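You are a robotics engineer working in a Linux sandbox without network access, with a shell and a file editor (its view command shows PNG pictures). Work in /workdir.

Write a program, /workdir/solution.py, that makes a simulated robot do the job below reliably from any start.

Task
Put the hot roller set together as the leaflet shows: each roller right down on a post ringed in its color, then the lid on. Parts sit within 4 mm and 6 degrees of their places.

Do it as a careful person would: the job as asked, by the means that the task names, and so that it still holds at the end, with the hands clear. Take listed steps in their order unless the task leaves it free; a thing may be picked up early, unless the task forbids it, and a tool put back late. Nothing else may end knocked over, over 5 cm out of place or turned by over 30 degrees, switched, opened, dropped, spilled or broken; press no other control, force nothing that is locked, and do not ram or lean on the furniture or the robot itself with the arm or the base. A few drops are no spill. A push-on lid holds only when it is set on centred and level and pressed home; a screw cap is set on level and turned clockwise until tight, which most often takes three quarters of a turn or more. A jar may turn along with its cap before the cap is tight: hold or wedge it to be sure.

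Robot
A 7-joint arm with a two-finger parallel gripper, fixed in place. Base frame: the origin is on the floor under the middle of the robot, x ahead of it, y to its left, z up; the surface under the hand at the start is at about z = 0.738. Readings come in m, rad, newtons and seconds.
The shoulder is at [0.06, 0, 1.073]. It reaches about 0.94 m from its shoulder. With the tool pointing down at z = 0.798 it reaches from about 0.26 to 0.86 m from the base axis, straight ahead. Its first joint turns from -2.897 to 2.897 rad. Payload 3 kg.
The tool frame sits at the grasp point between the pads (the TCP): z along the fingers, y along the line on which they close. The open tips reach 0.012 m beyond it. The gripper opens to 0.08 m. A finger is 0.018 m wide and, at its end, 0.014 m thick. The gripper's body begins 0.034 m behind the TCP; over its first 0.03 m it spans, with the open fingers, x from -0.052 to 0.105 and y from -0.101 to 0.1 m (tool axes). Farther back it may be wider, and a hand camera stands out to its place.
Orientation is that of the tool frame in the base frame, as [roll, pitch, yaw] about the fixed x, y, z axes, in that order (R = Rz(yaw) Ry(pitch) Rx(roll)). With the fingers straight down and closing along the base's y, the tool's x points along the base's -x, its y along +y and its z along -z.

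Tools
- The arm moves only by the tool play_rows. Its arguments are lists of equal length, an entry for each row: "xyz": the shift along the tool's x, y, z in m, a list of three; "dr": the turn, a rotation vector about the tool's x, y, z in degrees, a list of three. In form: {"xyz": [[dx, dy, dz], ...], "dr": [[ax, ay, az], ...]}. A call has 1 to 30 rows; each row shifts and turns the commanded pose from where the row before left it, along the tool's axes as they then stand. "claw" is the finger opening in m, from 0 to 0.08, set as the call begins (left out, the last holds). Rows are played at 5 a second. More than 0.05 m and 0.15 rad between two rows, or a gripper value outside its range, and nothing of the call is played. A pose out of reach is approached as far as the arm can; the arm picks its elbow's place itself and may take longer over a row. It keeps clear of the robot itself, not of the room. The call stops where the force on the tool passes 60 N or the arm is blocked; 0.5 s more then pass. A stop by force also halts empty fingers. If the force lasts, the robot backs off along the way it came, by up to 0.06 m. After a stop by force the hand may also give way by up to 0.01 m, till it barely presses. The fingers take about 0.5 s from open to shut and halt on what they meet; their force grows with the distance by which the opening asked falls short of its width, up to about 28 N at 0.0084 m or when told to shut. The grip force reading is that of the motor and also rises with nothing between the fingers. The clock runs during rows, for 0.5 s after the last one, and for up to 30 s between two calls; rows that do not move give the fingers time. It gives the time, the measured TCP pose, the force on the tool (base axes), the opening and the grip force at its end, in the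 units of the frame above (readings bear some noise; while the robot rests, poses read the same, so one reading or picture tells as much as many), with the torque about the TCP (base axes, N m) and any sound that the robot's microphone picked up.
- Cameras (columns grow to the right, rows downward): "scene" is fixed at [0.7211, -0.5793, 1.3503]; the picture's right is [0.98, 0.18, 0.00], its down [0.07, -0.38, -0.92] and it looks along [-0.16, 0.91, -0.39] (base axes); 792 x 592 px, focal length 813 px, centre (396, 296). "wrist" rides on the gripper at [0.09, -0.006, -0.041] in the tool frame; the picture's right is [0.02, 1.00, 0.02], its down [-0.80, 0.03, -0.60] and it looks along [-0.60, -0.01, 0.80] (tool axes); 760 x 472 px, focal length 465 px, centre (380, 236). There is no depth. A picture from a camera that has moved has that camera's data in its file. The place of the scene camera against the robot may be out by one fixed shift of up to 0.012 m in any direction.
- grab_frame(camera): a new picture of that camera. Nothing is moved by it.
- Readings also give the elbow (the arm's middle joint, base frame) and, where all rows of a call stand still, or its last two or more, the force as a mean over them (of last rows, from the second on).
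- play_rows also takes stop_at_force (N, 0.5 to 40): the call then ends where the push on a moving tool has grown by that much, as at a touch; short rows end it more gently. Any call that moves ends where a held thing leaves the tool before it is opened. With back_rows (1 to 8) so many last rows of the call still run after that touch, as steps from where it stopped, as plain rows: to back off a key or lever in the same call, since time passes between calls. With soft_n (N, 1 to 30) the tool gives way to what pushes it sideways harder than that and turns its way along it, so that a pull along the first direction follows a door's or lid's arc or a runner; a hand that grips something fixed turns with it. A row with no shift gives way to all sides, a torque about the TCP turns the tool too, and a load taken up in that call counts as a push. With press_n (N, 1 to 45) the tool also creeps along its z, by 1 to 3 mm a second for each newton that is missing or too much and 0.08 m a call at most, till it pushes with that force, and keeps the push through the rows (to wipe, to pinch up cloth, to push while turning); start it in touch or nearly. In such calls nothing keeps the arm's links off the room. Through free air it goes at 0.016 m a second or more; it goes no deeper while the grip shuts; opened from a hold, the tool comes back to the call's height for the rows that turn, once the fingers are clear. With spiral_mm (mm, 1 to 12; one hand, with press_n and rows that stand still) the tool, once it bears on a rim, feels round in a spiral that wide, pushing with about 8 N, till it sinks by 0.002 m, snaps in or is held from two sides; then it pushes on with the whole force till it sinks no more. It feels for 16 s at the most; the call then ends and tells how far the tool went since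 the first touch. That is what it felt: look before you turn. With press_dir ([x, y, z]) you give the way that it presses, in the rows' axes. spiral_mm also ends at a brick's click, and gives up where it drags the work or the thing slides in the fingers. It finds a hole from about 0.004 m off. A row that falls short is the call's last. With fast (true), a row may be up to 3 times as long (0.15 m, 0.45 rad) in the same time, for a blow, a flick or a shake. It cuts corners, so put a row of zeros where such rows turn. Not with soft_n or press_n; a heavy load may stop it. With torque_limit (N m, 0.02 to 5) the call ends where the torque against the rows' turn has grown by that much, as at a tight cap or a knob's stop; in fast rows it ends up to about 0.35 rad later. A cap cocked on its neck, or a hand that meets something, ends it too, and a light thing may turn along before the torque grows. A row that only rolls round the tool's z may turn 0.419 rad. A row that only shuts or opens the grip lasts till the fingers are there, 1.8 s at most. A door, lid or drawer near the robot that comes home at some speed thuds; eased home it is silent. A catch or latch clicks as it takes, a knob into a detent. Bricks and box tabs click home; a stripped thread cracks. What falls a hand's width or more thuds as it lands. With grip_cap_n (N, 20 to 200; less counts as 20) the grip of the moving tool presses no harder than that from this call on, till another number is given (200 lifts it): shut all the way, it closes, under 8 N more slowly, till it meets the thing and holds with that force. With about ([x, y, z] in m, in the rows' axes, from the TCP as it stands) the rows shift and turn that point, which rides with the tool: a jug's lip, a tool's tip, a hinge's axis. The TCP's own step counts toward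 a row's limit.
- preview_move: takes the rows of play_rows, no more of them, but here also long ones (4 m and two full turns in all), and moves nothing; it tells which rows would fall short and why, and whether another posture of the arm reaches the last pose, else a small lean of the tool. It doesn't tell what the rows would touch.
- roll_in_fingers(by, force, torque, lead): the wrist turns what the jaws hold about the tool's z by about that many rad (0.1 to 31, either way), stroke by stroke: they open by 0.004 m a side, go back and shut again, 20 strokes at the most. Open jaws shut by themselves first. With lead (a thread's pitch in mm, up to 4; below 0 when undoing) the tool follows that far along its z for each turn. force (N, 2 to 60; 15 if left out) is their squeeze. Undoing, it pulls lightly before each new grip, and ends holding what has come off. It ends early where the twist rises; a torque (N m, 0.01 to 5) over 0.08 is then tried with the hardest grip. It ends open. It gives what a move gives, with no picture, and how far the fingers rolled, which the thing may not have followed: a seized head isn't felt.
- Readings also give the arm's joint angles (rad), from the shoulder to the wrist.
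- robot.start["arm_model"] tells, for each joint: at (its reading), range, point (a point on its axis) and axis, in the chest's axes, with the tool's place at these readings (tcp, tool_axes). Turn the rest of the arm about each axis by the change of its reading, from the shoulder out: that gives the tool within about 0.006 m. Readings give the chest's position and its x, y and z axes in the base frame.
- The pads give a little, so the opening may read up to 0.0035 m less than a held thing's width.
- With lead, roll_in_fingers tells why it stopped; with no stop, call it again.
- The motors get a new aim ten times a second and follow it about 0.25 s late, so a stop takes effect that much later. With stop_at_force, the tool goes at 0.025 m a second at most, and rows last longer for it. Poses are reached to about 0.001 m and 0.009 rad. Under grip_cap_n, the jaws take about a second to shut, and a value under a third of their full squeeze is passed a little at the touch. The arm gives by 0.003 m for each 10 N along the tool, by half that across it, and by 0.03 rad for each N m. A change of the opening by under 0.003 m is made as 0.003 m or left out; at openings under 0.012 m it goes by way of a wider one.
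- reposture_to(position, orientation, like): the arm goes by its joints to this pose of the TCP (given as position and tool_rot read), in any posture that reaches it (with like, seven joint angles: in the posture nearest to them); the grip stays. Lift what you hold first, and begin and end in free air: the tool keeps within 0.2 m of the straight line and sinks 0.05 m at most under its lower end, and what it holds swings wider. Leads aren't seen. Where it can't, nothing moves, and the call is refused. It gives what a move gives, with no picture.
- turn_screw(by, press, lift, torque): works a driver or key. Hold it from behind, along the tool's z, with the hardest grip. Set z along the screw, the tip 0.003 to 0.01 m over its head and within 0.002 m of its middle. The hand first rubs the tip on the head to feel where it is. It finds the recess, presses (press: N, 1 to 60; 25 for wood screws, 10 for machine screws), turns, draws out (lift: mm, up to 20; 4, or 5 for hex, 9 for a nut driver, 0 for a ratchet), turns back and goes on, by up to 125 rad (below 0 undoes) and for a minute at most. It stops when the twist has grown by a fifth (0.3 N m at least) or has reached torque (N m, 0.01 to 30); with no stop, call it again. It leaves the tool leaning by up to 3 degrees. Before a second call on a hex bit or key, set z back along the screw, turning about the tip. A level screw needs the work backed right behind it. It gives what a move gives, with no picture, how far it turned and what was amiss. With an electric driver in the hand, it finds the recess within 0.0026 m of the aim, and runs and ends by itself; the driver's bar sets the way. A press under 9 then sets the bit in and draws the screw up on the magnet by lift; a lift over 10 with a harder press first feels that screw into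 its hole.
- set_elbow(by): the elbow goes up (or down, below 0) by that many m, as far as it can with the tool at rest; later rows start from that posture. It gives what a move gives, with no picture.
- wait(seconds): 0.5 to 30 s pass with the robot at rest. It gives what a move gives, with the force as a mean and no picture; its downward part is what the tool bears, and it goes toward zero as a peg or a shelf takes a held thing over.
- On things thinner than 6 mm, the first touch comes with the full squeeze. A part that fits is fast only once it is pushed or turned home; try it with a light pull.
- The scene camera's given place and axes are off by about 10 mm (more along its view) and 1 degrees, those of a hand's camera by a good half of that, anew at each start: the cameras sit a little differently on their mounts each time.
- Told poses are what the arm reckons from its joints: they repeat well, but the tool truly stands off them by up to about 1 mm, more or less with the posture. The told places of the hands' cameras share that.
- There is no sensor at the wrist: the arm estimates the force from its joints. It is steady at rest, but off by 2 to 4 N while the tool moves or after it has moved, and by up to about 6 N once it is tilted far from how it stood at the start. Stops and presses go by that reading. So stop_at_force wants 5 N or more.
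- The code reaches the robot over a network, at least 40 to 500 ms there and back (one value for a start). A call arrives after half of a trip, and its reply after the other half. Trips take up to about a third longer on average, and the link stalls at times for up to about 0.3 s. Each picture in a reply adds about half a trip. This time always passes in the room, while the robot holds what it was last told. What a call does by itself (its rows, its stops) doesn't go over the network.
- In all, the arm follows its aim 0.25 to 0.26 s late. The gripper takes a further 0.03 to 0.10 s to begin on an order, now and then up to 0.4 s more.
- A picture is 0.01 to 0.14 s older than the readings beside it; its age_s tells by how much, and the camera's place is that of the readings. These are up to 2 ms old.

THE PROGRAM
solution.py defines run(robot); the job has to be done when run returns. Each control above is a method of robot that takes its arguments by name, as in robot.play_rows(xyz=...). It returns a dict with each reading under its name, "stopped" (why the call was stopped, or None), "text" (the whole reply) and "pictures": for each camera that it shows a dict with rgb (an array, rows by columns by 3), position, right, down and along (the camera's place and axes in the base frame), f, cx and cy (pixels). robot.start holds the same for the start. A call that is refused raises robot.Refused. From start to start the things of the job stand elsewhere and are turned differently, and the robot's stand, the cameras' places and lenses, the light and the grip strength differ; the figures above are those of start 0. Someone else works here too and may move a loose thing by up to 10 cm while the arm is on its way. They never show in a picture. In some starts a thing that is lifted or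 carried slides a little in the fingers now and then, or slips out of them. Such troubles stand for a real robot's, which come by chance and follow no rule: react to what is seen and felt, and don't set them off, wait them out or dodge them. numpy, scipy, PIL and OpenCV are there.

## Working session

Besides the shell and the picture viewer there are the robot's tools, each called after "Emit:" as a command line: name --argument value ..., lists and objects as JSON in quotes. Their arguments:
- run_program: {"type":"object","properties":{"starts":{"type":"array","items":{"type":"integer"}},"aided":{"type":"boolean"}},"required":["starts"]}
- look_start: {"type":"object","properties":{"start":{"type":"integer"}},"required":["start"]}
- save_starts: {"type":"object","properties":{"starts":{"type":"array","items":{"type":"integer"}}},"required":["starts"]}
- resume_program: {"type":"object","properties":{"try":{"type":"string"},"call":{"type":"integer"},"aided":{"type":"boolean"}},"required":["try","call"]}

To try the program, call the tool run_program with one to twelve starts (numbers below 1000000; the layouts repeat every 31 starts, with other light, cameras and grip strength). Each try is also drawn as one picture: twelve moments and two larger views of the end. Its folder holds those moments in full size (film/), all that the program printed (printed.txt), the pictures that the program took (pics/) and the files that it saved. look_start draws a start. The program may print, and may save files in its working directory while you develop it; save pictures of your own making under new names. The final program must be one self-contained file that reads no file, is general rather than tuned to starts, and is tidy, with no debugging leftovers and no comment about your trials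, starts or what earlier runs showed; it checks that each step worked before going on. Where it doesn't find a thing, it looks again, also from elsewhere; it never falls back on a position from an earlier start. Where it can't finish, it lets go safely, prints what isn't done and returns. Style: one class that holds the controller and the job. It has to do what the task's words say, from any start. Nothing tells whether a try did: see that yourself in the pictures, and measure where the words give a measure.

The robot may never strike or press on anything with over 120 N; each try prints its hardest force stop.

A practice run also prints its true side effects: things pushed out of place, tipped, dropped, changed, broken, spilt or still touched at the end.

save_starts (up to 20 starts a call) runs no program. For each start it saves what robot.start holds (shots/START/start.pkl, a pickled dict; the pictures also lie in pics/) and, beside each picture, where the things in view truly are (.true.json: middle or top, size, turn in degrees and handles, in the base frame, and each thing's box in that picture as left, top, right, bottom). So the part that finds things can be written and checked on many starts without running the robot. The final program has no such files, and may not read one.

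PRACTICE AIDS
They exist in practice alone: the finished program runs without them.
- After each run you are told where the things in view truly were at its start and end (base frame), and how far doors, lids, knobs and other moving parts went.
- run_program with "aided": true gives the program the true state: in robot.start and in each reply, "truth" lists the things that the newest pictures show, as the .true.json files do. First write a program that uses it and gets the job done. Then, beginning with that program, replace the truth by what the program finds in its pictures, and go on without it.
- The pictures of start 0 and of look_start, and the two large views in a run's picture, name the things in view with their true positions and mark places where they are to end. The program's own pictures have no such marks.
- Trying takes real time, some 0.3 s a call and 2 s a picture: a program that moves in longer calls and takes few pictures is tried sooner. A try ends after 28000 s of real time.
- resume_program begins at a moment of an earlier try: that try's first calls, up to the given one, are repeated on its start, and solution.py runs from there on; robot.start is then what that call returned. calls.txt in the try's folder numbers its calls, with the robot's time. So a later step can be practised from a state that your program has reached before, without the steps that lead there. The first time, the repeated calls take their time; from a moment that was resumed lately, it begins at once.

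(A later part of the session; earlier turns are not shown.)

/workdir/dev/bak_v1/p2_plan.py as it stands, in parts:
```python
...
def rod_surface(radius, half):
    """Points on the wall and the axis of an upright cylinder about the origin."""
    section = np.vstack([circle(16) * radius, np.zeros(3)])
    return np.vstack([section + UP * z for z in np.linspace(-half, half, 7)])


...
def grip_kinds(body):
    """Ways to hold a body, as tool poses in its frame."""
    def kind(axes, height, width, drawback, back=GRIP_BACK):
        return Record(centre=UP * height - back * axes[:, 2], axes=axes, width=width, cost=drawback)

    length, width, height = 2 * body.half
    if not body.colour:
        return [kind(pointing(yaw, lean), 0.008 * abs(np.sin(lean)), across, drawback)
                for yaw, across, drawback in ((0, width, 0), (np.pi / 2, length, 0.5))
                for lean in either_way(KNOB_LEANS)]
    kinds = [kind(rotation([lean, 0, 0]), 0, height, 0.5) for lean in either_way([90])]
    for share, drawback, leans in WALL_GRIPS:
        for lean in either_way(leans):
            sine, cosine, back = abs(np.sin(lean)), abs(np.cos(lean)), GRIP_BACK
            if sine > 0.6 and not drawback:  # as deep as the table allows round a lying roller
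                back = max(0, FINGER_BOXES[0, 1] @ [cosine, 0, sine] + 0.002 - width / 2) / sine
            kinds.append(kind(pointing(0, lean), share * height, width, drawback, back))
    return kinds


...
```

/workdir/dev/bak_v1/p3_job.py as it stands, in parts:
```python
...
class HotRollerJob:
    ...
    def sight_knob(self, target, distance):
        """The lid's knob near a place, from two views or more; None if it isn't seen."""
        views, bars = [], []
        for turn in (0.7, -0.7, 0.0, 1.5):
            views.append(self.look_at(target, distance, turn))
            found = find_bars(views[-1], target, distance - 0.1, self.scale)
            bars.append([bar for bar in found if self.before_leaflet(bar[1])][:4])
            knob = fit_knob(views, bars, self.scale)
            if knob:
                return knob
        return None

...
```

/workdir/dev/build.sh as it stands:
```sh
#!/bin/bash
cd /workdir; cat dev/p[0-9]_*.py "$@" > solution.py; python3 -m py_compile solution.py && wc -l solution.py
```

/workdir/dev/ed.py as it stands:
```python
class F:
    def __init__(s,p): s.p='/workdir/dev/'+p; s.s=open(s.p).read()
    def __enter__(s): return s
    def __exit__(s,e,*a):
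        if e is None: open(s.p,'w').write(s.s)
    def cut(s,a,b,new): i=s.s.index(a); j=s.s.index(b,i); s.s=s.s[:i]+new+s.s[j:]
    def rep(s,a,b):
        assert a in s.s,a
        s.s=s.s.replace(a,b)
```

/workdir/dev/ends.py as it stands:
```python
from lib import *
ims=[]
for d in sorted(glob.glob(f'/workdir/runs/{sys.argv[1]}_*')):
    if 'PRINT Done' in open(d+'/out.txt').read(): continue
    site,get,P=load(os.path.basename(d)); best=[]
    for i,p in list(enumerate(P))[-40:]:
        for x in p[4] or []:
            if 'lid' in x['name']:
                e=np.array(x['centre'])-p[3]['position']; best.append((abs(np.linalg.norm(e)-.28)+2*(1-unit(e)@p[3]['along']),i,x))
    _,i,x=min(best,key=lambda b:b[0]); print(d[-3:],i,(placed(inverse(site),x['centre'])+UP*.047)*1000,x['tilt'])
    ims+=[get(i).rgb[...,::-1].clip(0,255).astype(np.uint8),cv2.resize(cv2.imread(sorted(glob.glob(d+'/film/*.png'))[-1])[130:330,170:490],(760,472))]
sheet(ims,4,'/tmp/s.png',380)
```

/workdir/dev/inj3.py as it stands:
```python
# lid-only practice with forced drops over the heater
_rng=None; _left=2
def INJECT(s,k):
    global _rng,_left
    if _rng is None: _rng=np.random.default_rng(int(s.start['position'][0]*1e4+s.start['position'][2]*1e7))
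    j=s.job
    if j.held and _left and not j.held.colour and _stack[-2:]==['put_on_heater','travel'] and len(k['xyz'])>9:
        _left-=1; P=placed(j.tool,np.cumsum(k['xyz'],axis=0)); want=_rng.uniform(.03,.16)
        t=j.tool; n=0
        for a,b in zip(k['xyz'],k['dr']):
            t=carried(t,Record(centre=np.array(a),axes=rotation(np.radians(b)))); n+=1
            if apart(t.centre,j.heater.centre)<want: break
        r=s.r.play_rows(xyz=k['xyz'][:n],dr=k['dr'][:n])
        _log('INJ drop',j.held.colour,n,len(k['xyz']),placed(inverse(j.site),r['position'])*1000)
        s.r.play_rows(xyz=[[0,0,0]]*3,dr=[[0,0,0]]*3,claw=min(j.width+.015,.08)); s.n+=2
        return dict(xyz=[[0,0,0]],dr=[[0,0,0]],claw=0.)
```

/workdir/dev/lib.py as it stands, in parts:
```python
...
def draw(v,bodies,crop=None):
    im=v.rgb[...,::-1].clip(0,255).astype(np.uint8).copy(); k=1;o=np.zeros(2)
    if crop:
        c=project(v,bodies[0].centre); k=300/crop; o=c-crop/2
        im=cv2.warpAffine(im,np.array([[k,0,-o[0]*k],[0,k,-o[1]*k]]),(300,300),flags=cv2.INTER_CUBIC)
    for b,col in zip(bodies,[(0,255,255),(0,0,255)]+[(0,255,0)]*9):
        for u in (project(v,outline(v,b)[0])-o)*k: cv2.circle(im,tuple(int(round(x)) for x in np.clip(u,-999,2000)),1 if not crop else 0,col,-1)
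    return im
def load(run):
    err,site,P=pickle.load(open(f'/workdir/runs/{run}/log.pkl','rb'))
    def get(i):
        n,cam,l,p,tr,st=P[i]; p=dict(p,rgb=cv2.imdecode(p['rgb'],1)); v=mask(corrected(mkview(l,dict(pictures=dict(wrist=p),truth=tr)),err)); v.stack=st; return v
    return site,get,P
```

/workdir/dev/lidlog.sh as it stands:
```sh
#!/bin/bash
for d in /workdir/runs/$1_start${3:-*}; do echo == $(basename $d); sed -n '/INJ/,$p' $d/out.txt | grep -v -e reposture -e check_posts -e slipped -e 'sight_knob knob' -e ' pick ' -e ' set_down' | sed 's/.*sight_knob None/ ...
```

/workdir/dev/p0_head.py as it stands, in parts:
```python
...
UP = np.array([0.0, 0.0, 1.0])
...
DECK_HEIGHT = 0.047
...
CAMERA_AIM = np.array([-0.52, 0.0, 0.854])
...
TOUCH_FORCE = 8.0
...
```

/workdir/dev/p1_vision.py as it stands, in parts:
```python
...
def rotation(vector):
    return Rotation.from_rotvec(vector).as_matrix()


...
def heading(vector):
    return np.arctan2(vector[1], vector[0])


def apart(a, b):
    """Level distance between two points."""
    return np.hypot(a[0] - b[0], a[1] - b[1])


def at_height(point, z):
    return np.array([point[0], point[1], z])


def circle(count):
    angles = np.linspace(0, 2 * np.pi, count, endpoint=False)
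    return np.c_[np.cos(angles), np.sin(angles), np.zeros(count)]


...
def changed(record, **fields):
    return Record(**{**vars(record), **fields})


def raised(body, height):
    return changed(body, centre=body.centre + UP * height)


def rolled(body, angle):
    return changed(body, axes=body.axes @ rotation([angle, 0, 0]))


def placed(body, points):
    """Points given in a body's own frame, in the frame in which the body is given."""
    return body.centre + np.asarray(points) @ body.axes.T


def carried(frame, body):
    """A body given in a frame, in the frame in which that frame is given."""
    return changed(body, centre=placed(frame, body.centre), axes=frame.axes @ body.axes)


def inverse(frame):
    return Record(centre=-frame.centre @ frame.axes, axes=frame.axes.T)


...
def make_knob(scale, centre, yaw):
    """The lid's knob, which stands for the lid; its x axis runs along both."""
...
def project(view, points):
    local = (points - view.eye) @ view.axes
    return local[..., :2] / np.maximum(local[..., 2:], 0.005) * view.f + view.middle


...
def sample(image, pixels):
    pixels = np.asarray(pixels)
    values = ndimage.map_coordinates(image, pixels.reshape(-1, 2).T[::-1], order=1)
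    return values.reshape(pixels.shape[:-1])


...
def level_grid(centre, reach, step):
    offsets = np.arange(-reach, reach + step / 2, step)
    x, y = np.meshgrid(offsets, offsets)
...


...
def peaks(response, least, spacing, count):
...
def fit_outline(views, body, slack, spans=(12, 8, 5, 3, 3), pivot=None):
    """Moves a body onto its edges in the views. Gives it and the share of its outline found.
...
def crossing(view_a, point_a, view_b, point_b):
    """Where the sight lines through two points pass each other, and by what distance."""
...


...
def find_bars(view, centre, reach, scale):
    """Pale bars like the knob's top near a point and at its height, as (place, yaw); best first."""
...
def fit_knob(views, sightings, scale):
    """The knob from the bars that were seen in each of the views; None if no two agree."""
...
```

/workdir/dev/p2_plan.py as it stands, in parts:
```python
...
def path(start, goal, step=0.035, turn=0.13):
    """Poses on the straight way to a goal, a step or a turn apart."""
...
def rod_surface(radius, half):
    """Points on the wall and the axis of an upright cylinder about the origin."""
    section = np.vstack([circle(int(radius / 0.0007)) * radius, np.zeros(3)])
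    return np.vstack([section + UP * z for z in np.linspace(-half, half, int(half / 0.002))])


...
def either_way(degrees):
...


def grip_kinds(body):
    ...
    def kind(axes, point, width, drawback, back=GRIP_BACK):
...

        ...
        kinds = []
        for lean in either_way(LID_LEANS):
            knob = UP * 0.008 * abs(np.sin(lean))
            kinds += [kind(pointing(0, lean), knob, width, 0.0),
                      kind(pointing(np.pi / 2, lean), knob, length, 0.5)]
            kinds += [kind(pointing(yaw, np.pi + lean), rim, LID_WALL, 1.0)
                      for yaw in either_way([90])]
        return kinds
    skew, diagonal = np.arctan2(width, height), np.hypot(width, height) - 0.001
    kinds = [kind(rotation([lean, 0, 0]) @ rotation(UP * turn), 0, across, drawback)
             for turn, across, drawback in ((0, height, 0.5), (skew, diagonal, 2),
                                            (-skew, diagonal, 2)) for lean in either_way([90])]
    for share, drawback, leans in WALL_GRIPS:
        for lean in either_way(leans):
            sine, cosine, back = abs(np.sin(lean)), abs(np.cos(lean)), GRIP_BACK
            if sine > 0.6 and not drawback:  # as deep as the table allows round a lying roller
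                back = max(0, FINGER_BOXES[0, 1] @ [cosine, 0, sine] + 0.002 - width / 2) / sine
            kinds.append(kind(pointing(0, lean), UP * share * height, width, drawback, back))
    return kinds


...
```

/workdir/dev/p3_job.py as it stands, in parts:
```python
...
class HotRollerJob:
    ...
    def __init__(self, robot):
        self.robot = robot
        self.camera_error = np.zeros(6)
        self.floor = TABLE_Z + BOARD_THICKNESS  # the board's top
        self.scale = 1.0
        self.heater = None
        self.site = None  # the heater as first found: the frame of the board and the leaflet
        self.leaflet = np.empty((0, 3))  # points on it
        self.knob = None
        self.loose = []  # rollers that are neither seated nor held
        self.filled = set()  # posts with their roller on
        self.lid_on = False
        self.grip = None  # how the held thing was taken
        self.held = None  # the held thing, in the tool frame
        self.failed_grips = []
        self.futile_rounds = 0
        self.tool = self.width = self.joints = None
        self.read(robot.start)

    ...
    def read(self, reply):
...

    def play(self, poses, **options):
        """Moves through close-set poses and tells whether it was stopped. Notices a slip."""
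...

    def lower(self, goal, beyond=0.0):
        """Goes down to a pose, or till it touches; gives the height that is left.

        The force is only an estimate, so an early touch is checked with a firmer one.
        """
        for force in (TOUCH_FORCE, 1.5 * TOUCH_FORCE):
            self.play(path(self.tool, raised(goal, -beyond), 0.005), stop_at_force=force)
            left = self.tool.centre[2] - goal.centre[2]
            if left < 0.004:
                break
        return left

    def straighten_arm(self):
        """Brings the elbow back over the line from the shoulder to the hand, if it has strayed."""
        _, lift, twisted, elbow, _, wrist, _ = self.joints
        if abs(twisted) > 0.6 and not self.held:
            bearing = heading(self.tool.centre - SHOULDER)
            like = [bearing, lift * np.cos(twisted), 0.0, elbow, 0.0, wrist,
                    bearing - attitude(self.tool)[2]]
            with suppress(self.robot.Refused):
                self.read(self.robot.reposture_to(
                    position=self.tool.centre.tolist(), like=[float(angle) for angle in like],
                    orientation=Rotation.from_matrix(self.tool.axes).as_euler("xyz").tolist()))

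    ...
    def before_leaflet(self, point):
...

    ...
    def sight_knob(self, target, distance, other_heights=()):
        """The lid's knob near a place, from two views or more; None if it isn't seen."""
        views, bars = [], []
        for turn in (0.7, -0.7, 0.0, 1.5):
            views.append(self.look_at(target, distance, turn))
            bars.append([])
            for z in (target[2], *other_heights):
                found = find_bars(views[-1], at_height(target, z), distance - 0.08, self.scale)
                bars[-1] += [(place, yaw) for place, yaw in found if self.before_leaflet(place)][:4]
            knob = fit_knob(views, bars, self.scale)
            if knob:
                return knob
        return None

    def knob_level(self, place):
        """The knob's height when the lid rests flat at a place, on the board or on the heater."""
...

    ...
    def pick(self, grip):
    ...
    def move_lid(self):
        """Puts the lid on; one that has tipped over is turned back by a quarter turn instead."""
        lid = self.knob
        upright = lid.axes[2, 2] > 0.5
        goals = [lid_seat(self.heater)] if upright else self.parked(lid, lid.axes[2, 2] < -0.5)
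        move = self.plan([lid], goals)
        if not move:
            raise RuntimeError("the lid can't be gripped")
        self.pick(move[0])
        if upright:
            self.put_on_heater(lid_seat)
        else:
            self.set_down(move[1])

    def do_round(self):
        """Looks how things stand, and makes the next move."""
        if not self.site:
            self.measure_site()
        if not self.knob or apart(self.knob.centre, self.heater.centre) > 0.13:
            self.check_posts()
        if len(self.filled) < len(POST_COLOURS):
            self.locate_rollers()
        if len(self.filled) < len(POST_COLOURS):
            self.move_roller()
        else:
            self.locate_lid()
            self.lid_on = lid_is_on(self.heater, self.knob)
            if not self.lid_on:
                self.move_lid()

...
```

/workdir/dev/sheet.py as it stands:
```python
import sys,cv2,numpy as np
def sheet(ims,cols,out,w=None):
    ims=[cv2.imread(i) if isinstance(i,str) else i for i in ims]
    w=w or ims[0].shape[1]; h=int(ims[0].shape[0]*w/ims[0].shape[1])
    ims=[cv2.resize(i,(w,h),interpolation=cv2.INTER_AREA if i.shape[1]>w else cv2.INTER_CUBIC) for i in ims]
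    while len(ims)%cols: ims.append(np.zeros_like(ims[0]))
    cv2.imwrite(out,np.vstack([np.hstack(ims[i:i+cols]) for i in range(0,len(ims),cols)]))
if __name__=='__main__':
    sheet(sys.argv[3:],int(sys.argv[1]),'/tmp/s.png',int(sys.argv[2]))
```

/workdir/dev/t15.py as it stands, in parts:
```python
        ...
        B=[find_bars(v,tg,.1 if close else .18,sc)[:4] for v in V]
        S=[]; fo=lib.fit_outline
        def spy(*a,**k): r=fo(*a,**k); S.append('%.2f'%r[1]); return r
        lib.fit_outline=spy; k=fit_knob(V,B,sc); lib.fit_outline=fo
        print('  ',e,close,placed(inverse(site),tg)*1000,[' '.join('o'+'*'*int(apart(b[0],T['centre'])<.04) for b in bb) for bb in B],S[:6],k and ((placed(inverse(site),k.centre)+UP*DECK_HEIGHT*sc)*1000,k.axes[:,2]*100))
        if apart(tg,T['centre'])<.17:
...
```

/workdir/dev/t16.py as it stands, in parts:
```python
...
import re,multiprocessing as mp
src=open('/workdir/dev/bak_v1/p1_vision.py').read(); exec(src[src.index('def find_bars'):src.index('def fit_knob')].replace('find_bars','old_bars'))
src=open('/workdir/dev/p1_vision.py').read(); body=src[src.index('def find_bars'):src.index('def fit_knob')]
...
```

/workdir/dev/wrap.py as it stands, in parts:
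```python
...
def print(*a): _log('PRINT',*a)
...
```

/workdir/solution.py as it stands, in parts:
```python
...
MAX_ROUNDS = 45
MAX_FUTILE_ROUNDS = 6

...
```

View /tmp/s.png

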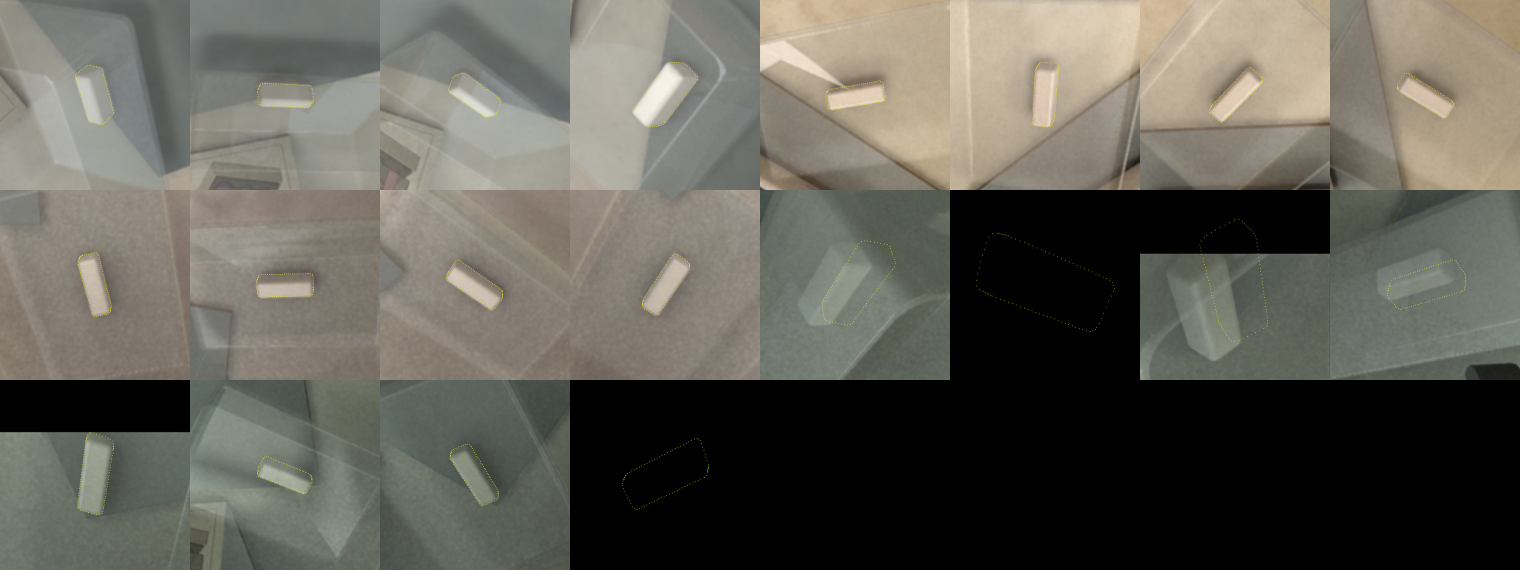

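```bash
cd /workdir/dev && sed -i '1s/^/import os\n/' ends.py && python3 ends.py 023; ./lidlog.sh 023 40 153 | tail -28
```

```text
152 263 [-97.5  51.8  91.5] 38
153 173 [ -89.8 -114.    65.3] 90
155 203 [-103.4   55.7   93.4] 38
156 291 [-248.1  141.4   48.6] 161
157 150 [-90.8 -45.5  88.8] 32
158 159 [-78.5 -11.2  92.7] 38
 1 294/p102 lower 21.3; [0.7, -0.6, -0.7]
 1 294/p102 locate_lid knob [ -57.5 -283.9   50.9] axis [99.9 -4.5  0. ] yaw 87.4; False
 1 294/p102 plan None
 1 : the lid can't be gripped.
 1 315/p110 lower 13.7; [-1.4, -1.5, 6.9]
 1 315/p110 locate_lid knob [ -54.1 -287.4   58.9] axis [100.   -0.7   0. ] yaw 89.6; False
 1 317/p110 plan grip k-30 [ -44.9 -287.5   61.9] lean [-0. 60.] psi -103 cost 2.55; grip k-30 [   0.  -203.    92.7] lean [ -0. -
 1 320/p111 lower 0.5; [0.8, 2.9, -1.6]
 1 324/p112 check_hold SLID [1.9 0.3 3.3] [-0.1  0.   0. ] TRUE [ 0.9 -0.2  0.6] tilt 0
 1 326/p112 lower 2.0; [0.0, 0.8, -3.2]
 1 341/p118 locate_lid knob [  -1.7 -204.5   85.9] yaw -0.6; False
 1 343/p118 plan grip k0 [  -1.7 -204.5   91.9] lean [0. 0.] psi 85 cost 0.04; grip k0 [  0.   0. 134.] lean [0. 0.] psi 87 cost 0
 1 346/p119 lower -0.3; [-0.3, 0.6, 1.1]
 1 INJ drop None 7 12 [  -0.3 -100.2  175.6]
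 2 sk None
 1 381/p133 locate_lid knob [  -9.3 -272.     6.4] axis [   0.    0. -100.] yaw -0.9; False
 1 383/p133 plan grip k150 [ -97.3 -273.6   88. ] lean [ -0. -30.] psi -20 cost 1.29; grip k150 [-135.2 -287.9   61.7] lean [ 0. 6
 1 386/p134 lower -0.7; [-2.9, -1.0, 0.2]
 1 390/p135 check_hold  TRUE [ 11.9 -88.5  -3.2] tilt 109
 1 393/p135 lower 18.5; [-5.7, -0.6, 10.6]
 1     call 394 720.4  0.0156 {'out of reach, approached as far as the arm can': "row 1 (row 1: the arm can't take that pose from 
 1 sk None
 1 415/p145 locate_lid knob [-138.9 -152.7    7.3] axis [  9.6  15.5 -98.3] yaw 76.1; False
 1 417/p145 plan grip k150 [-164.7 -250.1   72.5] lean [-10.4 -26.5] psi 52 cost 1.44; grip k150 [-135.2 -287.9   61.7] lean [ 0. 
 1 420/p146 lower -0.4; [-0.7, -0.2, -1.1]
 1 423/p147 check_hold  TRUE [  3.8 -88.7  -3.7] tilt 95
 1 426/p147 lower 16.6; [-3.9, 2.2, 10.9]
 1 435/p150 locate_heater heater [497.3 549.  789.7] yaw -69.5 s 1.011
```

View /tmp/s.png

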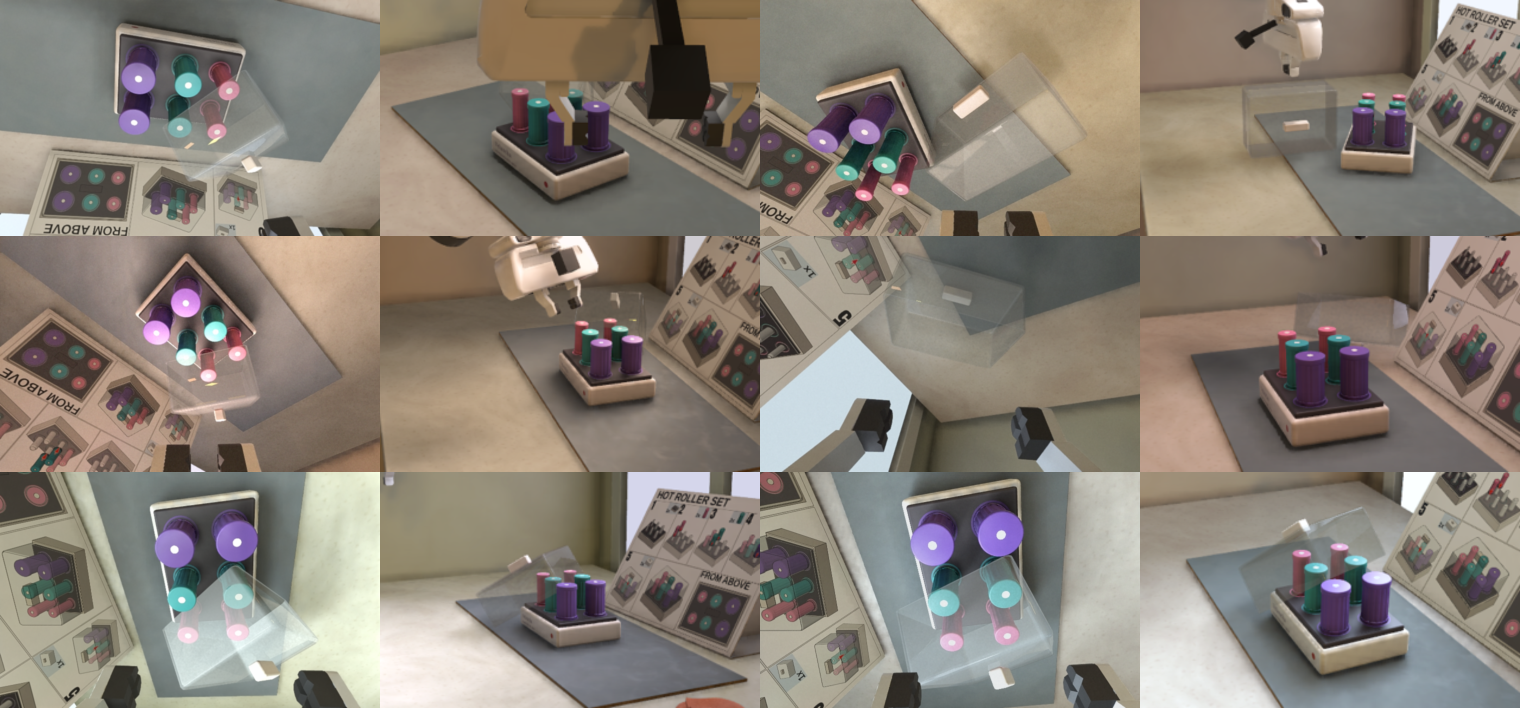

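```bash
cd /workdir && mkdir -p dev/bak_flip && cp dev/p[0-3]_*.py dev/bak_flip/ && cp dev/bak_v1/p0_head.py dev/bak_v1/p2_plan.py dev/bak_v1/p3_job.py dev/ && cat > /tmp/e.py <<'E'
import sys; sys.path.insert(0,'dev')
from ed import F
with F('p1_vision.py') as f:
    f.cut('def rolled(','def placed(','')
with F('p2_plan.py') as f:
    f.rep('''circle(16) * radius, np.zeros(3)])
    return np.vstack([section + UP * z for z in np.linspace(-half, half, 7)])''','''circle(int(radius / 0.0007)) * radius, np.zeros(3)])
    return np.vstack([section + UP * z for z in np.linspace(-half, half, int(half / 0.002))])''')
    f.rep('''    kinds = [kind(rotation([lean, 0, 0]), 0, height, 0.5) for lean in either_way([90])]
''','''    skew, diagonal = np.arctan2(width, height), np.hypot(width, height) - 0.001
    by_ends = ((0, height, 0.5), (skew, diagonal, 2.0), (-skew, diagonal, 2.0))
    kinds = [kind(rotation([lean, 0, 0]) @ rotation(UP * turn), 0, across, drawback)
             for turn, across, drawback in by_ends for lean in either_way([90])]
''')
with F('p3_job.py') as f:
    f.cut('    def lower(self','    def straighten_arm','''    def lower(self, goal, beyond=0.0):
        """Goes down to a pose, or till it touches; gives the height that is left.

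        The force is only an estimate, so an early touch is checked with a firmer one.
        """
        for force in (TOUCH_FORCE, 1.5 * TOUCH_FORCE):
            self.play(path(self.tool, raised(goal, -beyond), 0.005), stop_at_force=force)
            left = self.tool.centre[2] - goal.centre[2]
            if left < 0.004:
                break
        return left

''')
    f.rep('''distance - 0.1, self.scale)
            bars.append([bar for bar in found if self.before_leaflet(bar[1])][:4])''','''distance - 0.08, self.scale)
            bars.append([(place, yaw) for place, yaw in found if self.before_leaflet(place)][:4])''')
E
python3 /tmp/e.py; cat > dev/t17.py <<'E'
import os; os.environ['OMP_NUM_THREADS']='1'; os.environ['OPENBLAS_NUM_THREADS']='1'
from lib import *
import re,lib
ims=[]
for run in sys.argv[1:]:
    site,get,P=load(run); sc=site.scale; floor=site.centre[2]-DECK_HEIGHT*sc
    T=[x for p in P for x in p[4] or [] if 'lid' in x['name']][-1]
    L=open(f'/workdir/runs/{run}/out.txt').read().split('INJ drop None')[1]
    e=[int(x) for x in re.findall(r'/p(\d+) t\d+ sight_knob None',L)][0]
    V=[get(i) for i in range(e-3,e+1)]
    tg=crossing(V[0],V[0].eye+V[0].tool.axes@CAMERA_AIM,V[1],V[1].eye+V[1].tool.axes@CAMERA_AIM)[0]
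    B=[[b for b in find_bars(v,tg,.18,sc) if placed(inverse(site),b[0])[1]<.17][:4] for v in V]
    t=time.time(); k=fit_knob(V,B,sc)
    print(run,e,(placed(inverse(site),tg)+UP*.047)*1000,T['tilt'],k and ((placed(inverse(site),k.centre)+UP*DECK_HEIGHT*sc)*1000,np.degrees(np.arccos(k.axes[2,2])),(placed(k,-UP*.0396*sc)-T['centre'])*1000),time.time()-t)
    for v,N in zip(V,B):
        im=draw(v,[k] if k else [])
        for n,(p,y) in enumerate(N):
            a,b=project(v,p+np.outer([-1,1],rotation(UP*y)[:,0])*.02).astype(int); cv2.line(im,tuple(a.tolist()),tuple(b.tolist()),(0,0,255),2)
        ims.append(im)
sheet(ims[:24],4,'/tmp/s.png',380)
E
cd dev; python3 t17.py 023_start152 023_start155 023_start157 023_start158
```

```text
023_start152 53 [-67.4  -3.8 127.3] 38 None 0.06531786918640137
023_start155 45 [-94.7  10.1  96.5] 38 None 0.31878161430358887
023_start157 56 [-98.7 -18.4 100. ] 32 None 0.19271302223205566
023_start158 46 [-37.5  12.1 145.5] 38 None 0.007073640823364258
```

View /tmp/s.png

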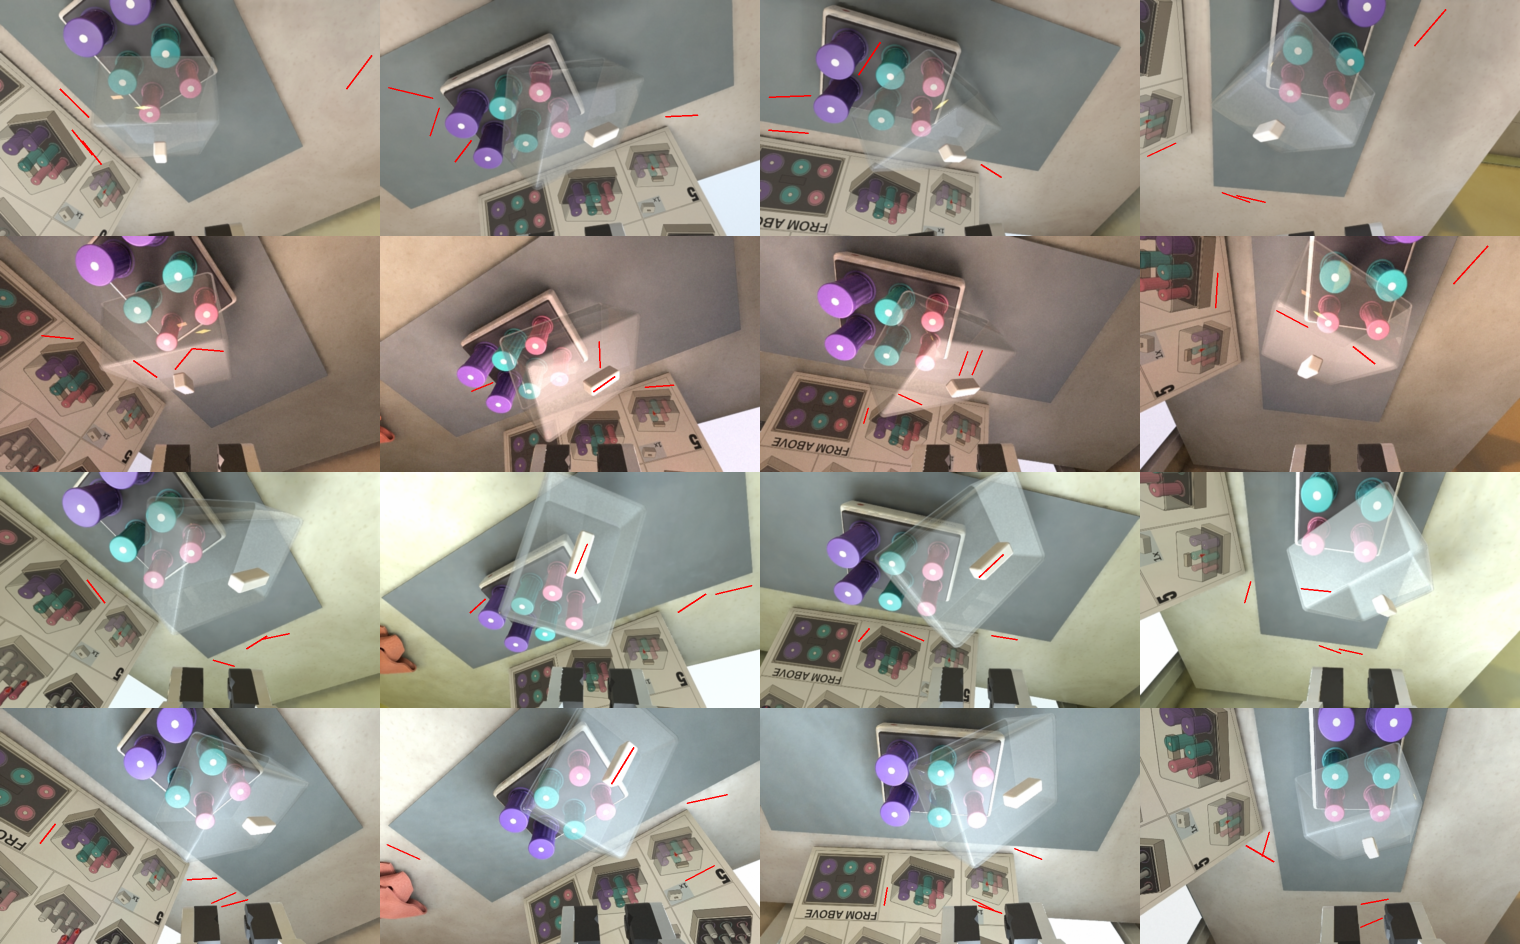

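```bash
cd /workdir && cat >> dev/p1_vision.py <<'E'


def fit_tilted_knob(views, near, scale):
    """The knob of a lid that is propped up, from a pale spot that all views show; else None."""
    centres = np.array([level_grid(near + UP * z, 0.14, 0.004) for z in np.arange(-12, 13) * 0.004])
    pale = np.inf
    for view in views:
        spots = cv2.morphologyEx(view.white, cv2.MORPH_TOPHAT, np.ones((71, 71), np.uint8))
        spots = cv2.blur(cv2.erode(spots, np.ones((9, 9), np.uint8)), (25, 25))
        pale = np.minimum(pale, sample(spots, project(view, centres)))
    best, best_share = None, 0.85
    for row, column in peaks(pale.max(axis=0), 0.05, 11, 3):
        level = make_knob(scale, centres[pale[:, row, column].argmax(), row, column], 0.0)
        for lean, way in product(circle(4) * 0.5, circle(8)[:4]):
            guess = changed(level, axes=rotation(lean) @ rotation(UP * heading(way)))
            knob, share = fit_outline(views, guess, [0.008] * 3 + [0.4] * 3, (15, 12, 8, 5, 3, 3))
            if share > best_share and knob.axes[2, 2] > 0.7:
                best, best_share = knob, share
    return best
E
cat > /tmp/e.py <<'E'
import sys; sys.path.insert(0,'dev')
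from ed import F
with F('p3_job.py') as f:
    f.rep('''                return knob
        return None
''','''                return knob
        return fit_tilted_knob(views, target, self.scale)
''')
    f.rep("        self.lid_on = False\n        self.grip","        self.lid_taken = self.lid_on = False\n        self.grip")
    f.rep("        self.pick(move[0])\n","        self.pick(move[0])\n        self.lid_taken = True\n")
    f.rep("        if not self.knob or apart(self.knob.centre, self.heater.centre) > 0.13:\n","        if not self.lid_taken:\n")
with F('t17.py') as f:
    f.rep("    t=time.time(); k=fit_knob(V,B,sc)\n","""    S=[]; fo=lib.fit_outline
    def spy(*a,**k): r=fo(*a,**k); S.append(int(r[1]*100)); return r
    lib.fit_outline=spy; t=time.time(); k=fit_tilted_knob(V,tg,sc); lib.fit_outline=fo; print([sorted(S[i:i+16])[:-5:-1] for i in range(0,len(S),16)])
""")
E
python3 /tmp/e.py; cd dev; python3 t17.py 023_start152 023_start155 023_start157 023_start158 023_start156 020_start144 020_start145 | cut -c1-220;  cd ..; dev/build.sh dev/wrap.py dev/inj3.py
```

```text
[[64, 63, 57, 56], [67, 63, 61, 61], [84, 53, 53, 51]]
023_start152 53 [-67.4  -3.8 127.3] 38 None 1.781935453414917
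[[71, 70, 68, 64], [63, 60, 57, 57], [72, 68, 68, 67]]
023_start155 45 [-94.7  10.1  96.5] 38 None 1.7867391109466553
[[52, 52, 49, 49], [60, 50, 48, 48], [66, 64, 61, 61]]
023_start157 56 [-98.7 -18.4 100. ] 32 None 1.7487540245056152
[[66, 64, 62, 60], [55, 50, 50, 50], [58, 54, 51, 49]]
023_start158 46 [-37.5  12.1 145.5] 38 None 1.7824969291687012
[[55, 51, 50, 49], [62, 60, 60, 57], [57, 56, 53, 51]]
023_start156 96 [-125.7   -6.2  109.6] 161 None 1.7926552295684814
[[67, 65, 65, 63], [68, 66, 63, 63], [68, 67, 66, 64]]
020_start144 126 [-77.  11. 119.] 180 None 1.7846248149871826
[[71, 67, 65, 63], [72, 67, 62, 59], [71, 66, 63, 62]]
020_start145 92 [-49.5   8.6 145.2] 180 None 1.818549633026123
1508 solution.py
```

```bash
cd /workdir && cat > /tmp/d.py <<'E'
import sys; sys.path.insert(0,'dev')
from lib import *
ims=[]
for run,e in (('023_start152',53),('023_start155',45),('023_start157',56),('023_start158',46)):
    site,get,P=load(run); sc=site.scale; floor=site.centre[2]-DECK_HEIGHT*sc
    TC=np.array([x for p in P for x in p[4] or [] if 'lid' in x['name']][-1]['centre'])
    V=[get(i) for i in range(e-3,e+1)]
    near=crossing(V[0],V[0].eye+V[0].tool.axes@CAMERA_AIM,V[1],V[1].eye+V[1].tool.axes@CAMERA_AIM)[0]
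    centres = np.array([level_grid(near + UP * z, 0.14, 0.004) for z in np.arange(-12, 13) * 0.004])
    pale=np.inf
    for view in V:
        spots = cv2.morphologyEx(view.white, cv2.MORPH_TOPHAT, np.ones((71, 71), np.uint8))
        spots = cv2.blur(cv2.erode(spots, np.ones((9, 9), np.uint8)), (25, 25))
        pale = np.minimum(pale, sample(spots, project(view, centres)))
    print(run)
    for r,c in peaks(pale.max(axis=0),.05,11,7):
        p=centres[pale[:,r,c].argmax(),r,c]; print('  %.2f'%pale[:,r,c].max(),(placed(inverse(site),p)+UP*.047)*1000,'%.0f'%(1000*np.linalg.norm(p-TC)))
E
python3 /tmp/d.py
```

```text
023_start152
  0.32 [-66.  120.3 175.3] 113
  0.30 [  6.6 133.2  79.3] 133
  0.23 [-93.4  41.4 135.3] 45
  0.21 [ 24.2 -15.7  79.3] 141
  0.20 [-133.6  131.2   87.3] 87
  0.13 [-28.5  62.6 135.3] 83
  0.13 [-25.7  34.5 171.3] 109
023_start155
  0.40 [-10.7 -28.4 100.5] 125
  0.35 [-122.5  181.6  136.5] 134
  0.31 [-95.  199.8  60.5] 148
  0.29 [ 34.5 -26.3  80.5] 161
  0.29 [-94.1  -1.2 108.5] 60
  0.27 [-88.9 129.3 144.5] 91
  0.24 [  4.1  17.6 140.5] 123
023_start157
  0.39 [ -0.5  22.2 136. ] 122
  0.35 [-95.1 174.  128. ] 223
  0.24 [-58.8 104.3 148. ] 164
  0.24 [-117.6  -57.1  124. ] 46
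  0.22 [ 19.4 -35.4 100. ] 111
  0.18 [-56.7  30.5 108. ] 86
  0.17 [-53.8 -26.2 112. ] 48
023_start158
  0.37 [-51.3 181.3 121.5] 196
  0.34 [ -6.1 151.  177.5] 197
  0.26 [-73.  163.6 153.5] 185
  0.25 [-48.2 101.3 181.5] 147
  0.21 [-102.9  -15.3  125.5] 41
  0.21 [ 32.2 -29.3  97.5] 112
  0.21 [ 66.1 106.6 153.5] 196
```

```bash
cd /workdir && cat > /tmp/d.py <<'E'
import sys; sys.path.insert(0,'dev')
from lib import *
for run,e in (('023_start152',53),('023_start155',45),('023_start157',56),('023_start158',46)):
    site,get,P=load(run); sc=site.scale; floor=site.centre[2]-DECK_HEIGHT*sc
    TC=np.array([x for p in P for x in p[4] or [] if 'lid' in x['name']][-1]['centre'])
    V=[get(i) for i in range(e-3,e+1)]
    near=at_height(crossing(V[0],V[0].eye+V[0].tool.axes@CAMERA_AIM,V[1],V[1].eye+V[1].tool.axes@CAMERA_AIM)[0],floor+.12)
    centres = np.array([level_grid(near + UP * z, 0.12, 0.003) for z in np.arange(-10, 11) * 0.003])
    S=[]
    for view in V:
        px=project(view,centres); ring=np.array([np.roll(cv2.blur(view.white,(5,5)),(circle(16)[k,:2]*50).astype(int),(0,1)) for k in range(16)])
        spots=cv2.erode(view.white-sum(view.tint.values()),np.ones((9,9),np.uint8))-np.percentile(ring,75,axis=0)
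        S.append(sample(cv2.blur(np.clip(spots,0,.3),(21,21)),px))
    pale=np.min(S,axis=0)+np.mean(S,axis=0)
    print(run)
    for r,c in peaks(pale.max(axis=0),.05,11,4):
        p=centres[pale[:,r,c].argmax(),r,c]; level=make_knob(sc,p,0)
        F=[fit_outline(V,changed(level,axes=rotation(lean)@rotation(UP*heading(way))),[.008]*3+[.4]*3,(15,12,8,5,3,3)) for lean,way in product(circle(4)*.5,circle(8)[:4])]
        k=max(F,key=lambda f:f[1])[0]
        print('  %.2f'%pale[:,r,c].max(),(placed(inverse(site),p)+UP*.047)*1000,'%.0f'%(1000*np.linalg.norm(p-TC)),sorted(int(100*f[1]) for f in F)[:-6:-1],k.axes[:,2]*100,(placed(k,-UP*.0396*sc)-TC)*1000)
E
python3 /tmp/d.py
```

```text
023_start152
  0.23 [-98.1  48.6 129.7] 38 [58, 56, 55, 53, 53] [20.2 33.3 92.1] [-6.7 -9.1 -1.1]
023_start155
  0.11 [-113.4   47.5  123.8] 33 [87, 86, 76, 63, 63] [-23.4  56.5  79.1] [ -3.5 -24.8  -1.1]
  0.09 [-33.9  72.4 144.8] 88 [69, 65, 65, 63, 62] [-26.6  63.1  72.9] [ 69.  -62.5  21.6]
  0.08 [-68.2  -9.9 150.8] 94 [61, 60, 60, 60, 58] [ 10.9 -25.5  96.1] [-27.5 -60.6  22. ]
  0.07 [-57.3  28.9 108.8] 56 [71, 68, 67, 64, 62] [19.8 74.8 63.4] [  4.1 -83.   -8.5]
023_start157
  0.19 [-109.   -56.1  135.2] 51 [55, 51, 51, 47, 47] [-71.2 -18.1  67.9] [ 8.6 10.3 19.1]
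  0.07 [-141.1 -150.2  117.2] 120 [45, 42, 32, 31, 30] [-49.8   5.6  86.5] [-88.7 -40.3  -2.6]
  0.05 [-96.3  32.4 150.2] 99 [63, 60, 59, 57, 57] [68.6 -1.7 72.8] [19.5 59.8 35.9]
023_start158
  0.25 [-97.7 -13.7 132. ] 44 [67, 56, 55, 53, 49] [-50.   17.6  84.8] [-1.4  1.7 -1.1]
  0.06 [-58.7  33.4 105. ] 50 [62, 60, 57, 53, 51] [ 9.9 73.6 67. ] [ 40.1  -1.4 -20.7]
  0.06 [ -39.6 -132.7  141. ] 136 [40, 38, 37, 37, 36] [-38.3  31.1  87. ] [ -32.  -128.    15.1]
  0.05 [ 24.1 112.3 135. ] 166 [72, 70, 68, 68, 68] [ 12.9 -45.7  88. ] [153.   53.7   1.4]
```

```bash
cd /workdir && python3 - <<'E'
s=open('/tmp/d.py').read()
s=s[:s.index("    for r,c in peaks")].replace("for run,e in","ims=[]\nfor run,e in")+'''    p=centres.reshape(-1,3)[pale.argmax()]; level=make_knob(sc,p,0); t=time.time()
    F=[fit_outline(V,changed(level,centre=p-rotation(lean)[:,2]*.006,axes=rotation(lean)@rotation(UP*heading(way))),[.008]*3+[.3]*3,(15,12,8,8,5,3,3)) for lean,way in product(circle(6)*.55,circle(16)[:8])]
    k=max(F,key=lambda f:f[1])[0]
    print('  %.2f'%pale.max(),sorted(int(100*f[1]) for f in F)[:-9:-1],k.axes[:,2]*100,(placed(k,-UP*.0396*sc)-TC)*1000,time.time()-t)
    ims+=[draw(v,[k],160) for v in V]
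sheet(ims,8,'/tmp/s.png',190)
'''
open('/tmp/d.py','w').write(s)
E
python3 /tmp/d.py
```

```text
023_start152
  0.23 [90, 88, 87, 86, 85, 56, 55, 55] [29.7 51.4 80.4] [-15.  -16.2   0.1] 2.1975181102752686
023_start155
  0.11 [88, 88, 88, 87, 87, 87, 86, 75] [-20.3  58.1  78.8] [ -4.7 -25.4  -1. ] 2.2035934925079346
023_start157
  0.19 [64, 63, 61, 55, 53, 53, 53, 52] [-53.9  12.3  83.4] [-0.8 -3.  12.2] 2.3670921325683594
023_start158
  0.25 [98, 98, 63, 60, 58, 58, 57, 55] [-55.2  21.9  80.4] [-2.2 -0.3 -0.6] 2.4770047664642334
```

View /tmp/s.png

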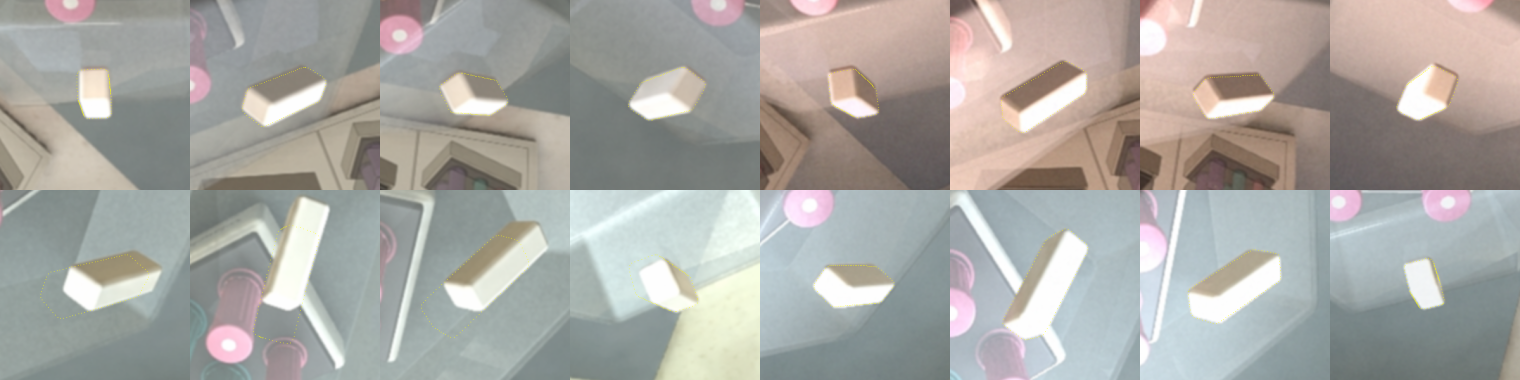

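```bash
cd /workdir && python3 - <<'E'
s=open('dev/p1_vision.py').read()
s=s[:s.index('def fit_tilted_knob')]+'''def pale_spots(view):
    """Picture of how much paler than their surroundings the untinted spots are."""
    smooth = cv2.blur(view.white, (5, 5))
    around = [np.roll(smooth, shift, (0, 1)) for shift in np.int32(circle(16)[:, :2] * 50)]
    pale = cv2.erode(view.white - sum(view.tint.values()), np.ones((9, 9), np.uint8))
    return cv2.blur(np.clip(pale - np.percentile(around, 75, axis=0), 0, 0.3), (21, 21))


def fit_tilted_knob(views, near, scale):
    """The knob of a lid that is propped up, from a pale spot that all views show; else None."""
    centres = np.array([level_grid(near + UP * z, 0.12, 0.003) for z in np.arange(-9, 10) * 0.003])
    pale = [sample(pale_spots(view), project(view, centres)) for view in views]
    votes = np.min(pale, axis=0) + np.mean(pale, axis=0)
    if votes.max() < 0.08:
        return None
    spot = centres.reshape(-1, 3)[votes.argmax()]
    guesses = [carried(Record(centre=spot, axes=rotation(lean)),
                       make_knob(scale, way * 0.008 - UP * 0.005, heading(way)))
               for lean, way in product(circle(6) * 0.55, circle(17))]
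    fits = [fit_outline(views, guess, [0.008] * 3 + [0.3] * 3, (20, 15, 12, 8, 5, 3, 3))
            for guess in guesses]
    knob, share = max(fits, key=lambda fit: fit[1] * (fit[0].axes[2, 2] > 0.7))
    return knob if share > 0.8 else None
'''
open('dev/p1_vision.py','w').write(s)
import sys; sys.path.insert(0,'dev')
from ed import F
with F('p3_job.py') as f:
    f.rep("        return fit_tilted_knob(views, target, self.scale)","        propped = at_height(target, self.knob_level(self.heater.centre))\n        return fit_tilted_knob(views, propped, self.scale)")
with F('t17.py') as f:
    f.rep("fit_tilted_knob(V,tg,sc)","fit_tilted_knob(V,at_height(tg,floor+.1266*sc),sc)"); f.rep("[sorted(S[i:i+16])[:-5:-1] for i in range(0,len(S),16)]","sorted(S)[:-9:-1]")
    f.rep("    tg=crossing","    T=([x for v in V for x in v.truth if 'lid' in x['name']] or [T])[-1]\n    tg=crossing")
with F('inj3.py') as f: f.rep('_left=2','_left=1')
E
cd dev; python3 t17.py 023_start152 023_start155 023_start157 023_start158 023_start156 020_start144 020_start145 | cut -c1-220;  cd ..; dev/build.sh dev/wrap.py dev/inj3.py; sed -i 's/^MAX_FUTILE_ROUNDS = 6/MAX_FUTILE_ROUNDS = 4/' solution.py
```

```text
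[90, 89, 88, 88, 87, 87, 86, 85]
023_start152 53 [-67.4  -3.8 127.3] 38 (array([-102.6,   48.7,  122.1]), np.float64(36.118404834382645), array([ 2. , -0.4, -0.2])) 5.861108303070068
[89, 88, 88, 88, 87, 87, 87, 87]
023_start155 45 [-94.7  10.1  96.5] 38 (array([-109.8,   44.3,  122.3]), np.float64(37.54599426962231), array([-0.3, -0.1, -1.1])) 5.6476006507873535
[95, 95, 95, 95, 95, 95, 95, 94]
023_start157 56 [-98.7 -18.4 100. ] 38 (array([-117. ,  -66.1,  123.7]), np.float64(36.864096925884006), array([-0.5, -0.7, -1.6])) 5.422360420227051
[98, 98, 98, 98, 98, 98, 98, 98]
023_start158 46 [-37.5  12.1 145.5] 38 (array([-102.5,  -19.9,  123.9]), np.float64(36.5598667921653), array([-1.1, -0.1, -0.5])) 5.389371395111084
[64, 64, 64, 63, 63, 62, 62, 61]
023_start156 96 [-125.7   -6.2  109.6] 161 None 5.502667188644409
[75, 73, 72, 72, 71, 70, 70, 70]
020_start144 126 [-77.  11. 119.] 180 None 5.270663022994995
[]
020_start145 92 [-49.5   8.6 145.2] 180 None 0.2570154666900635
1515 solution.py
```

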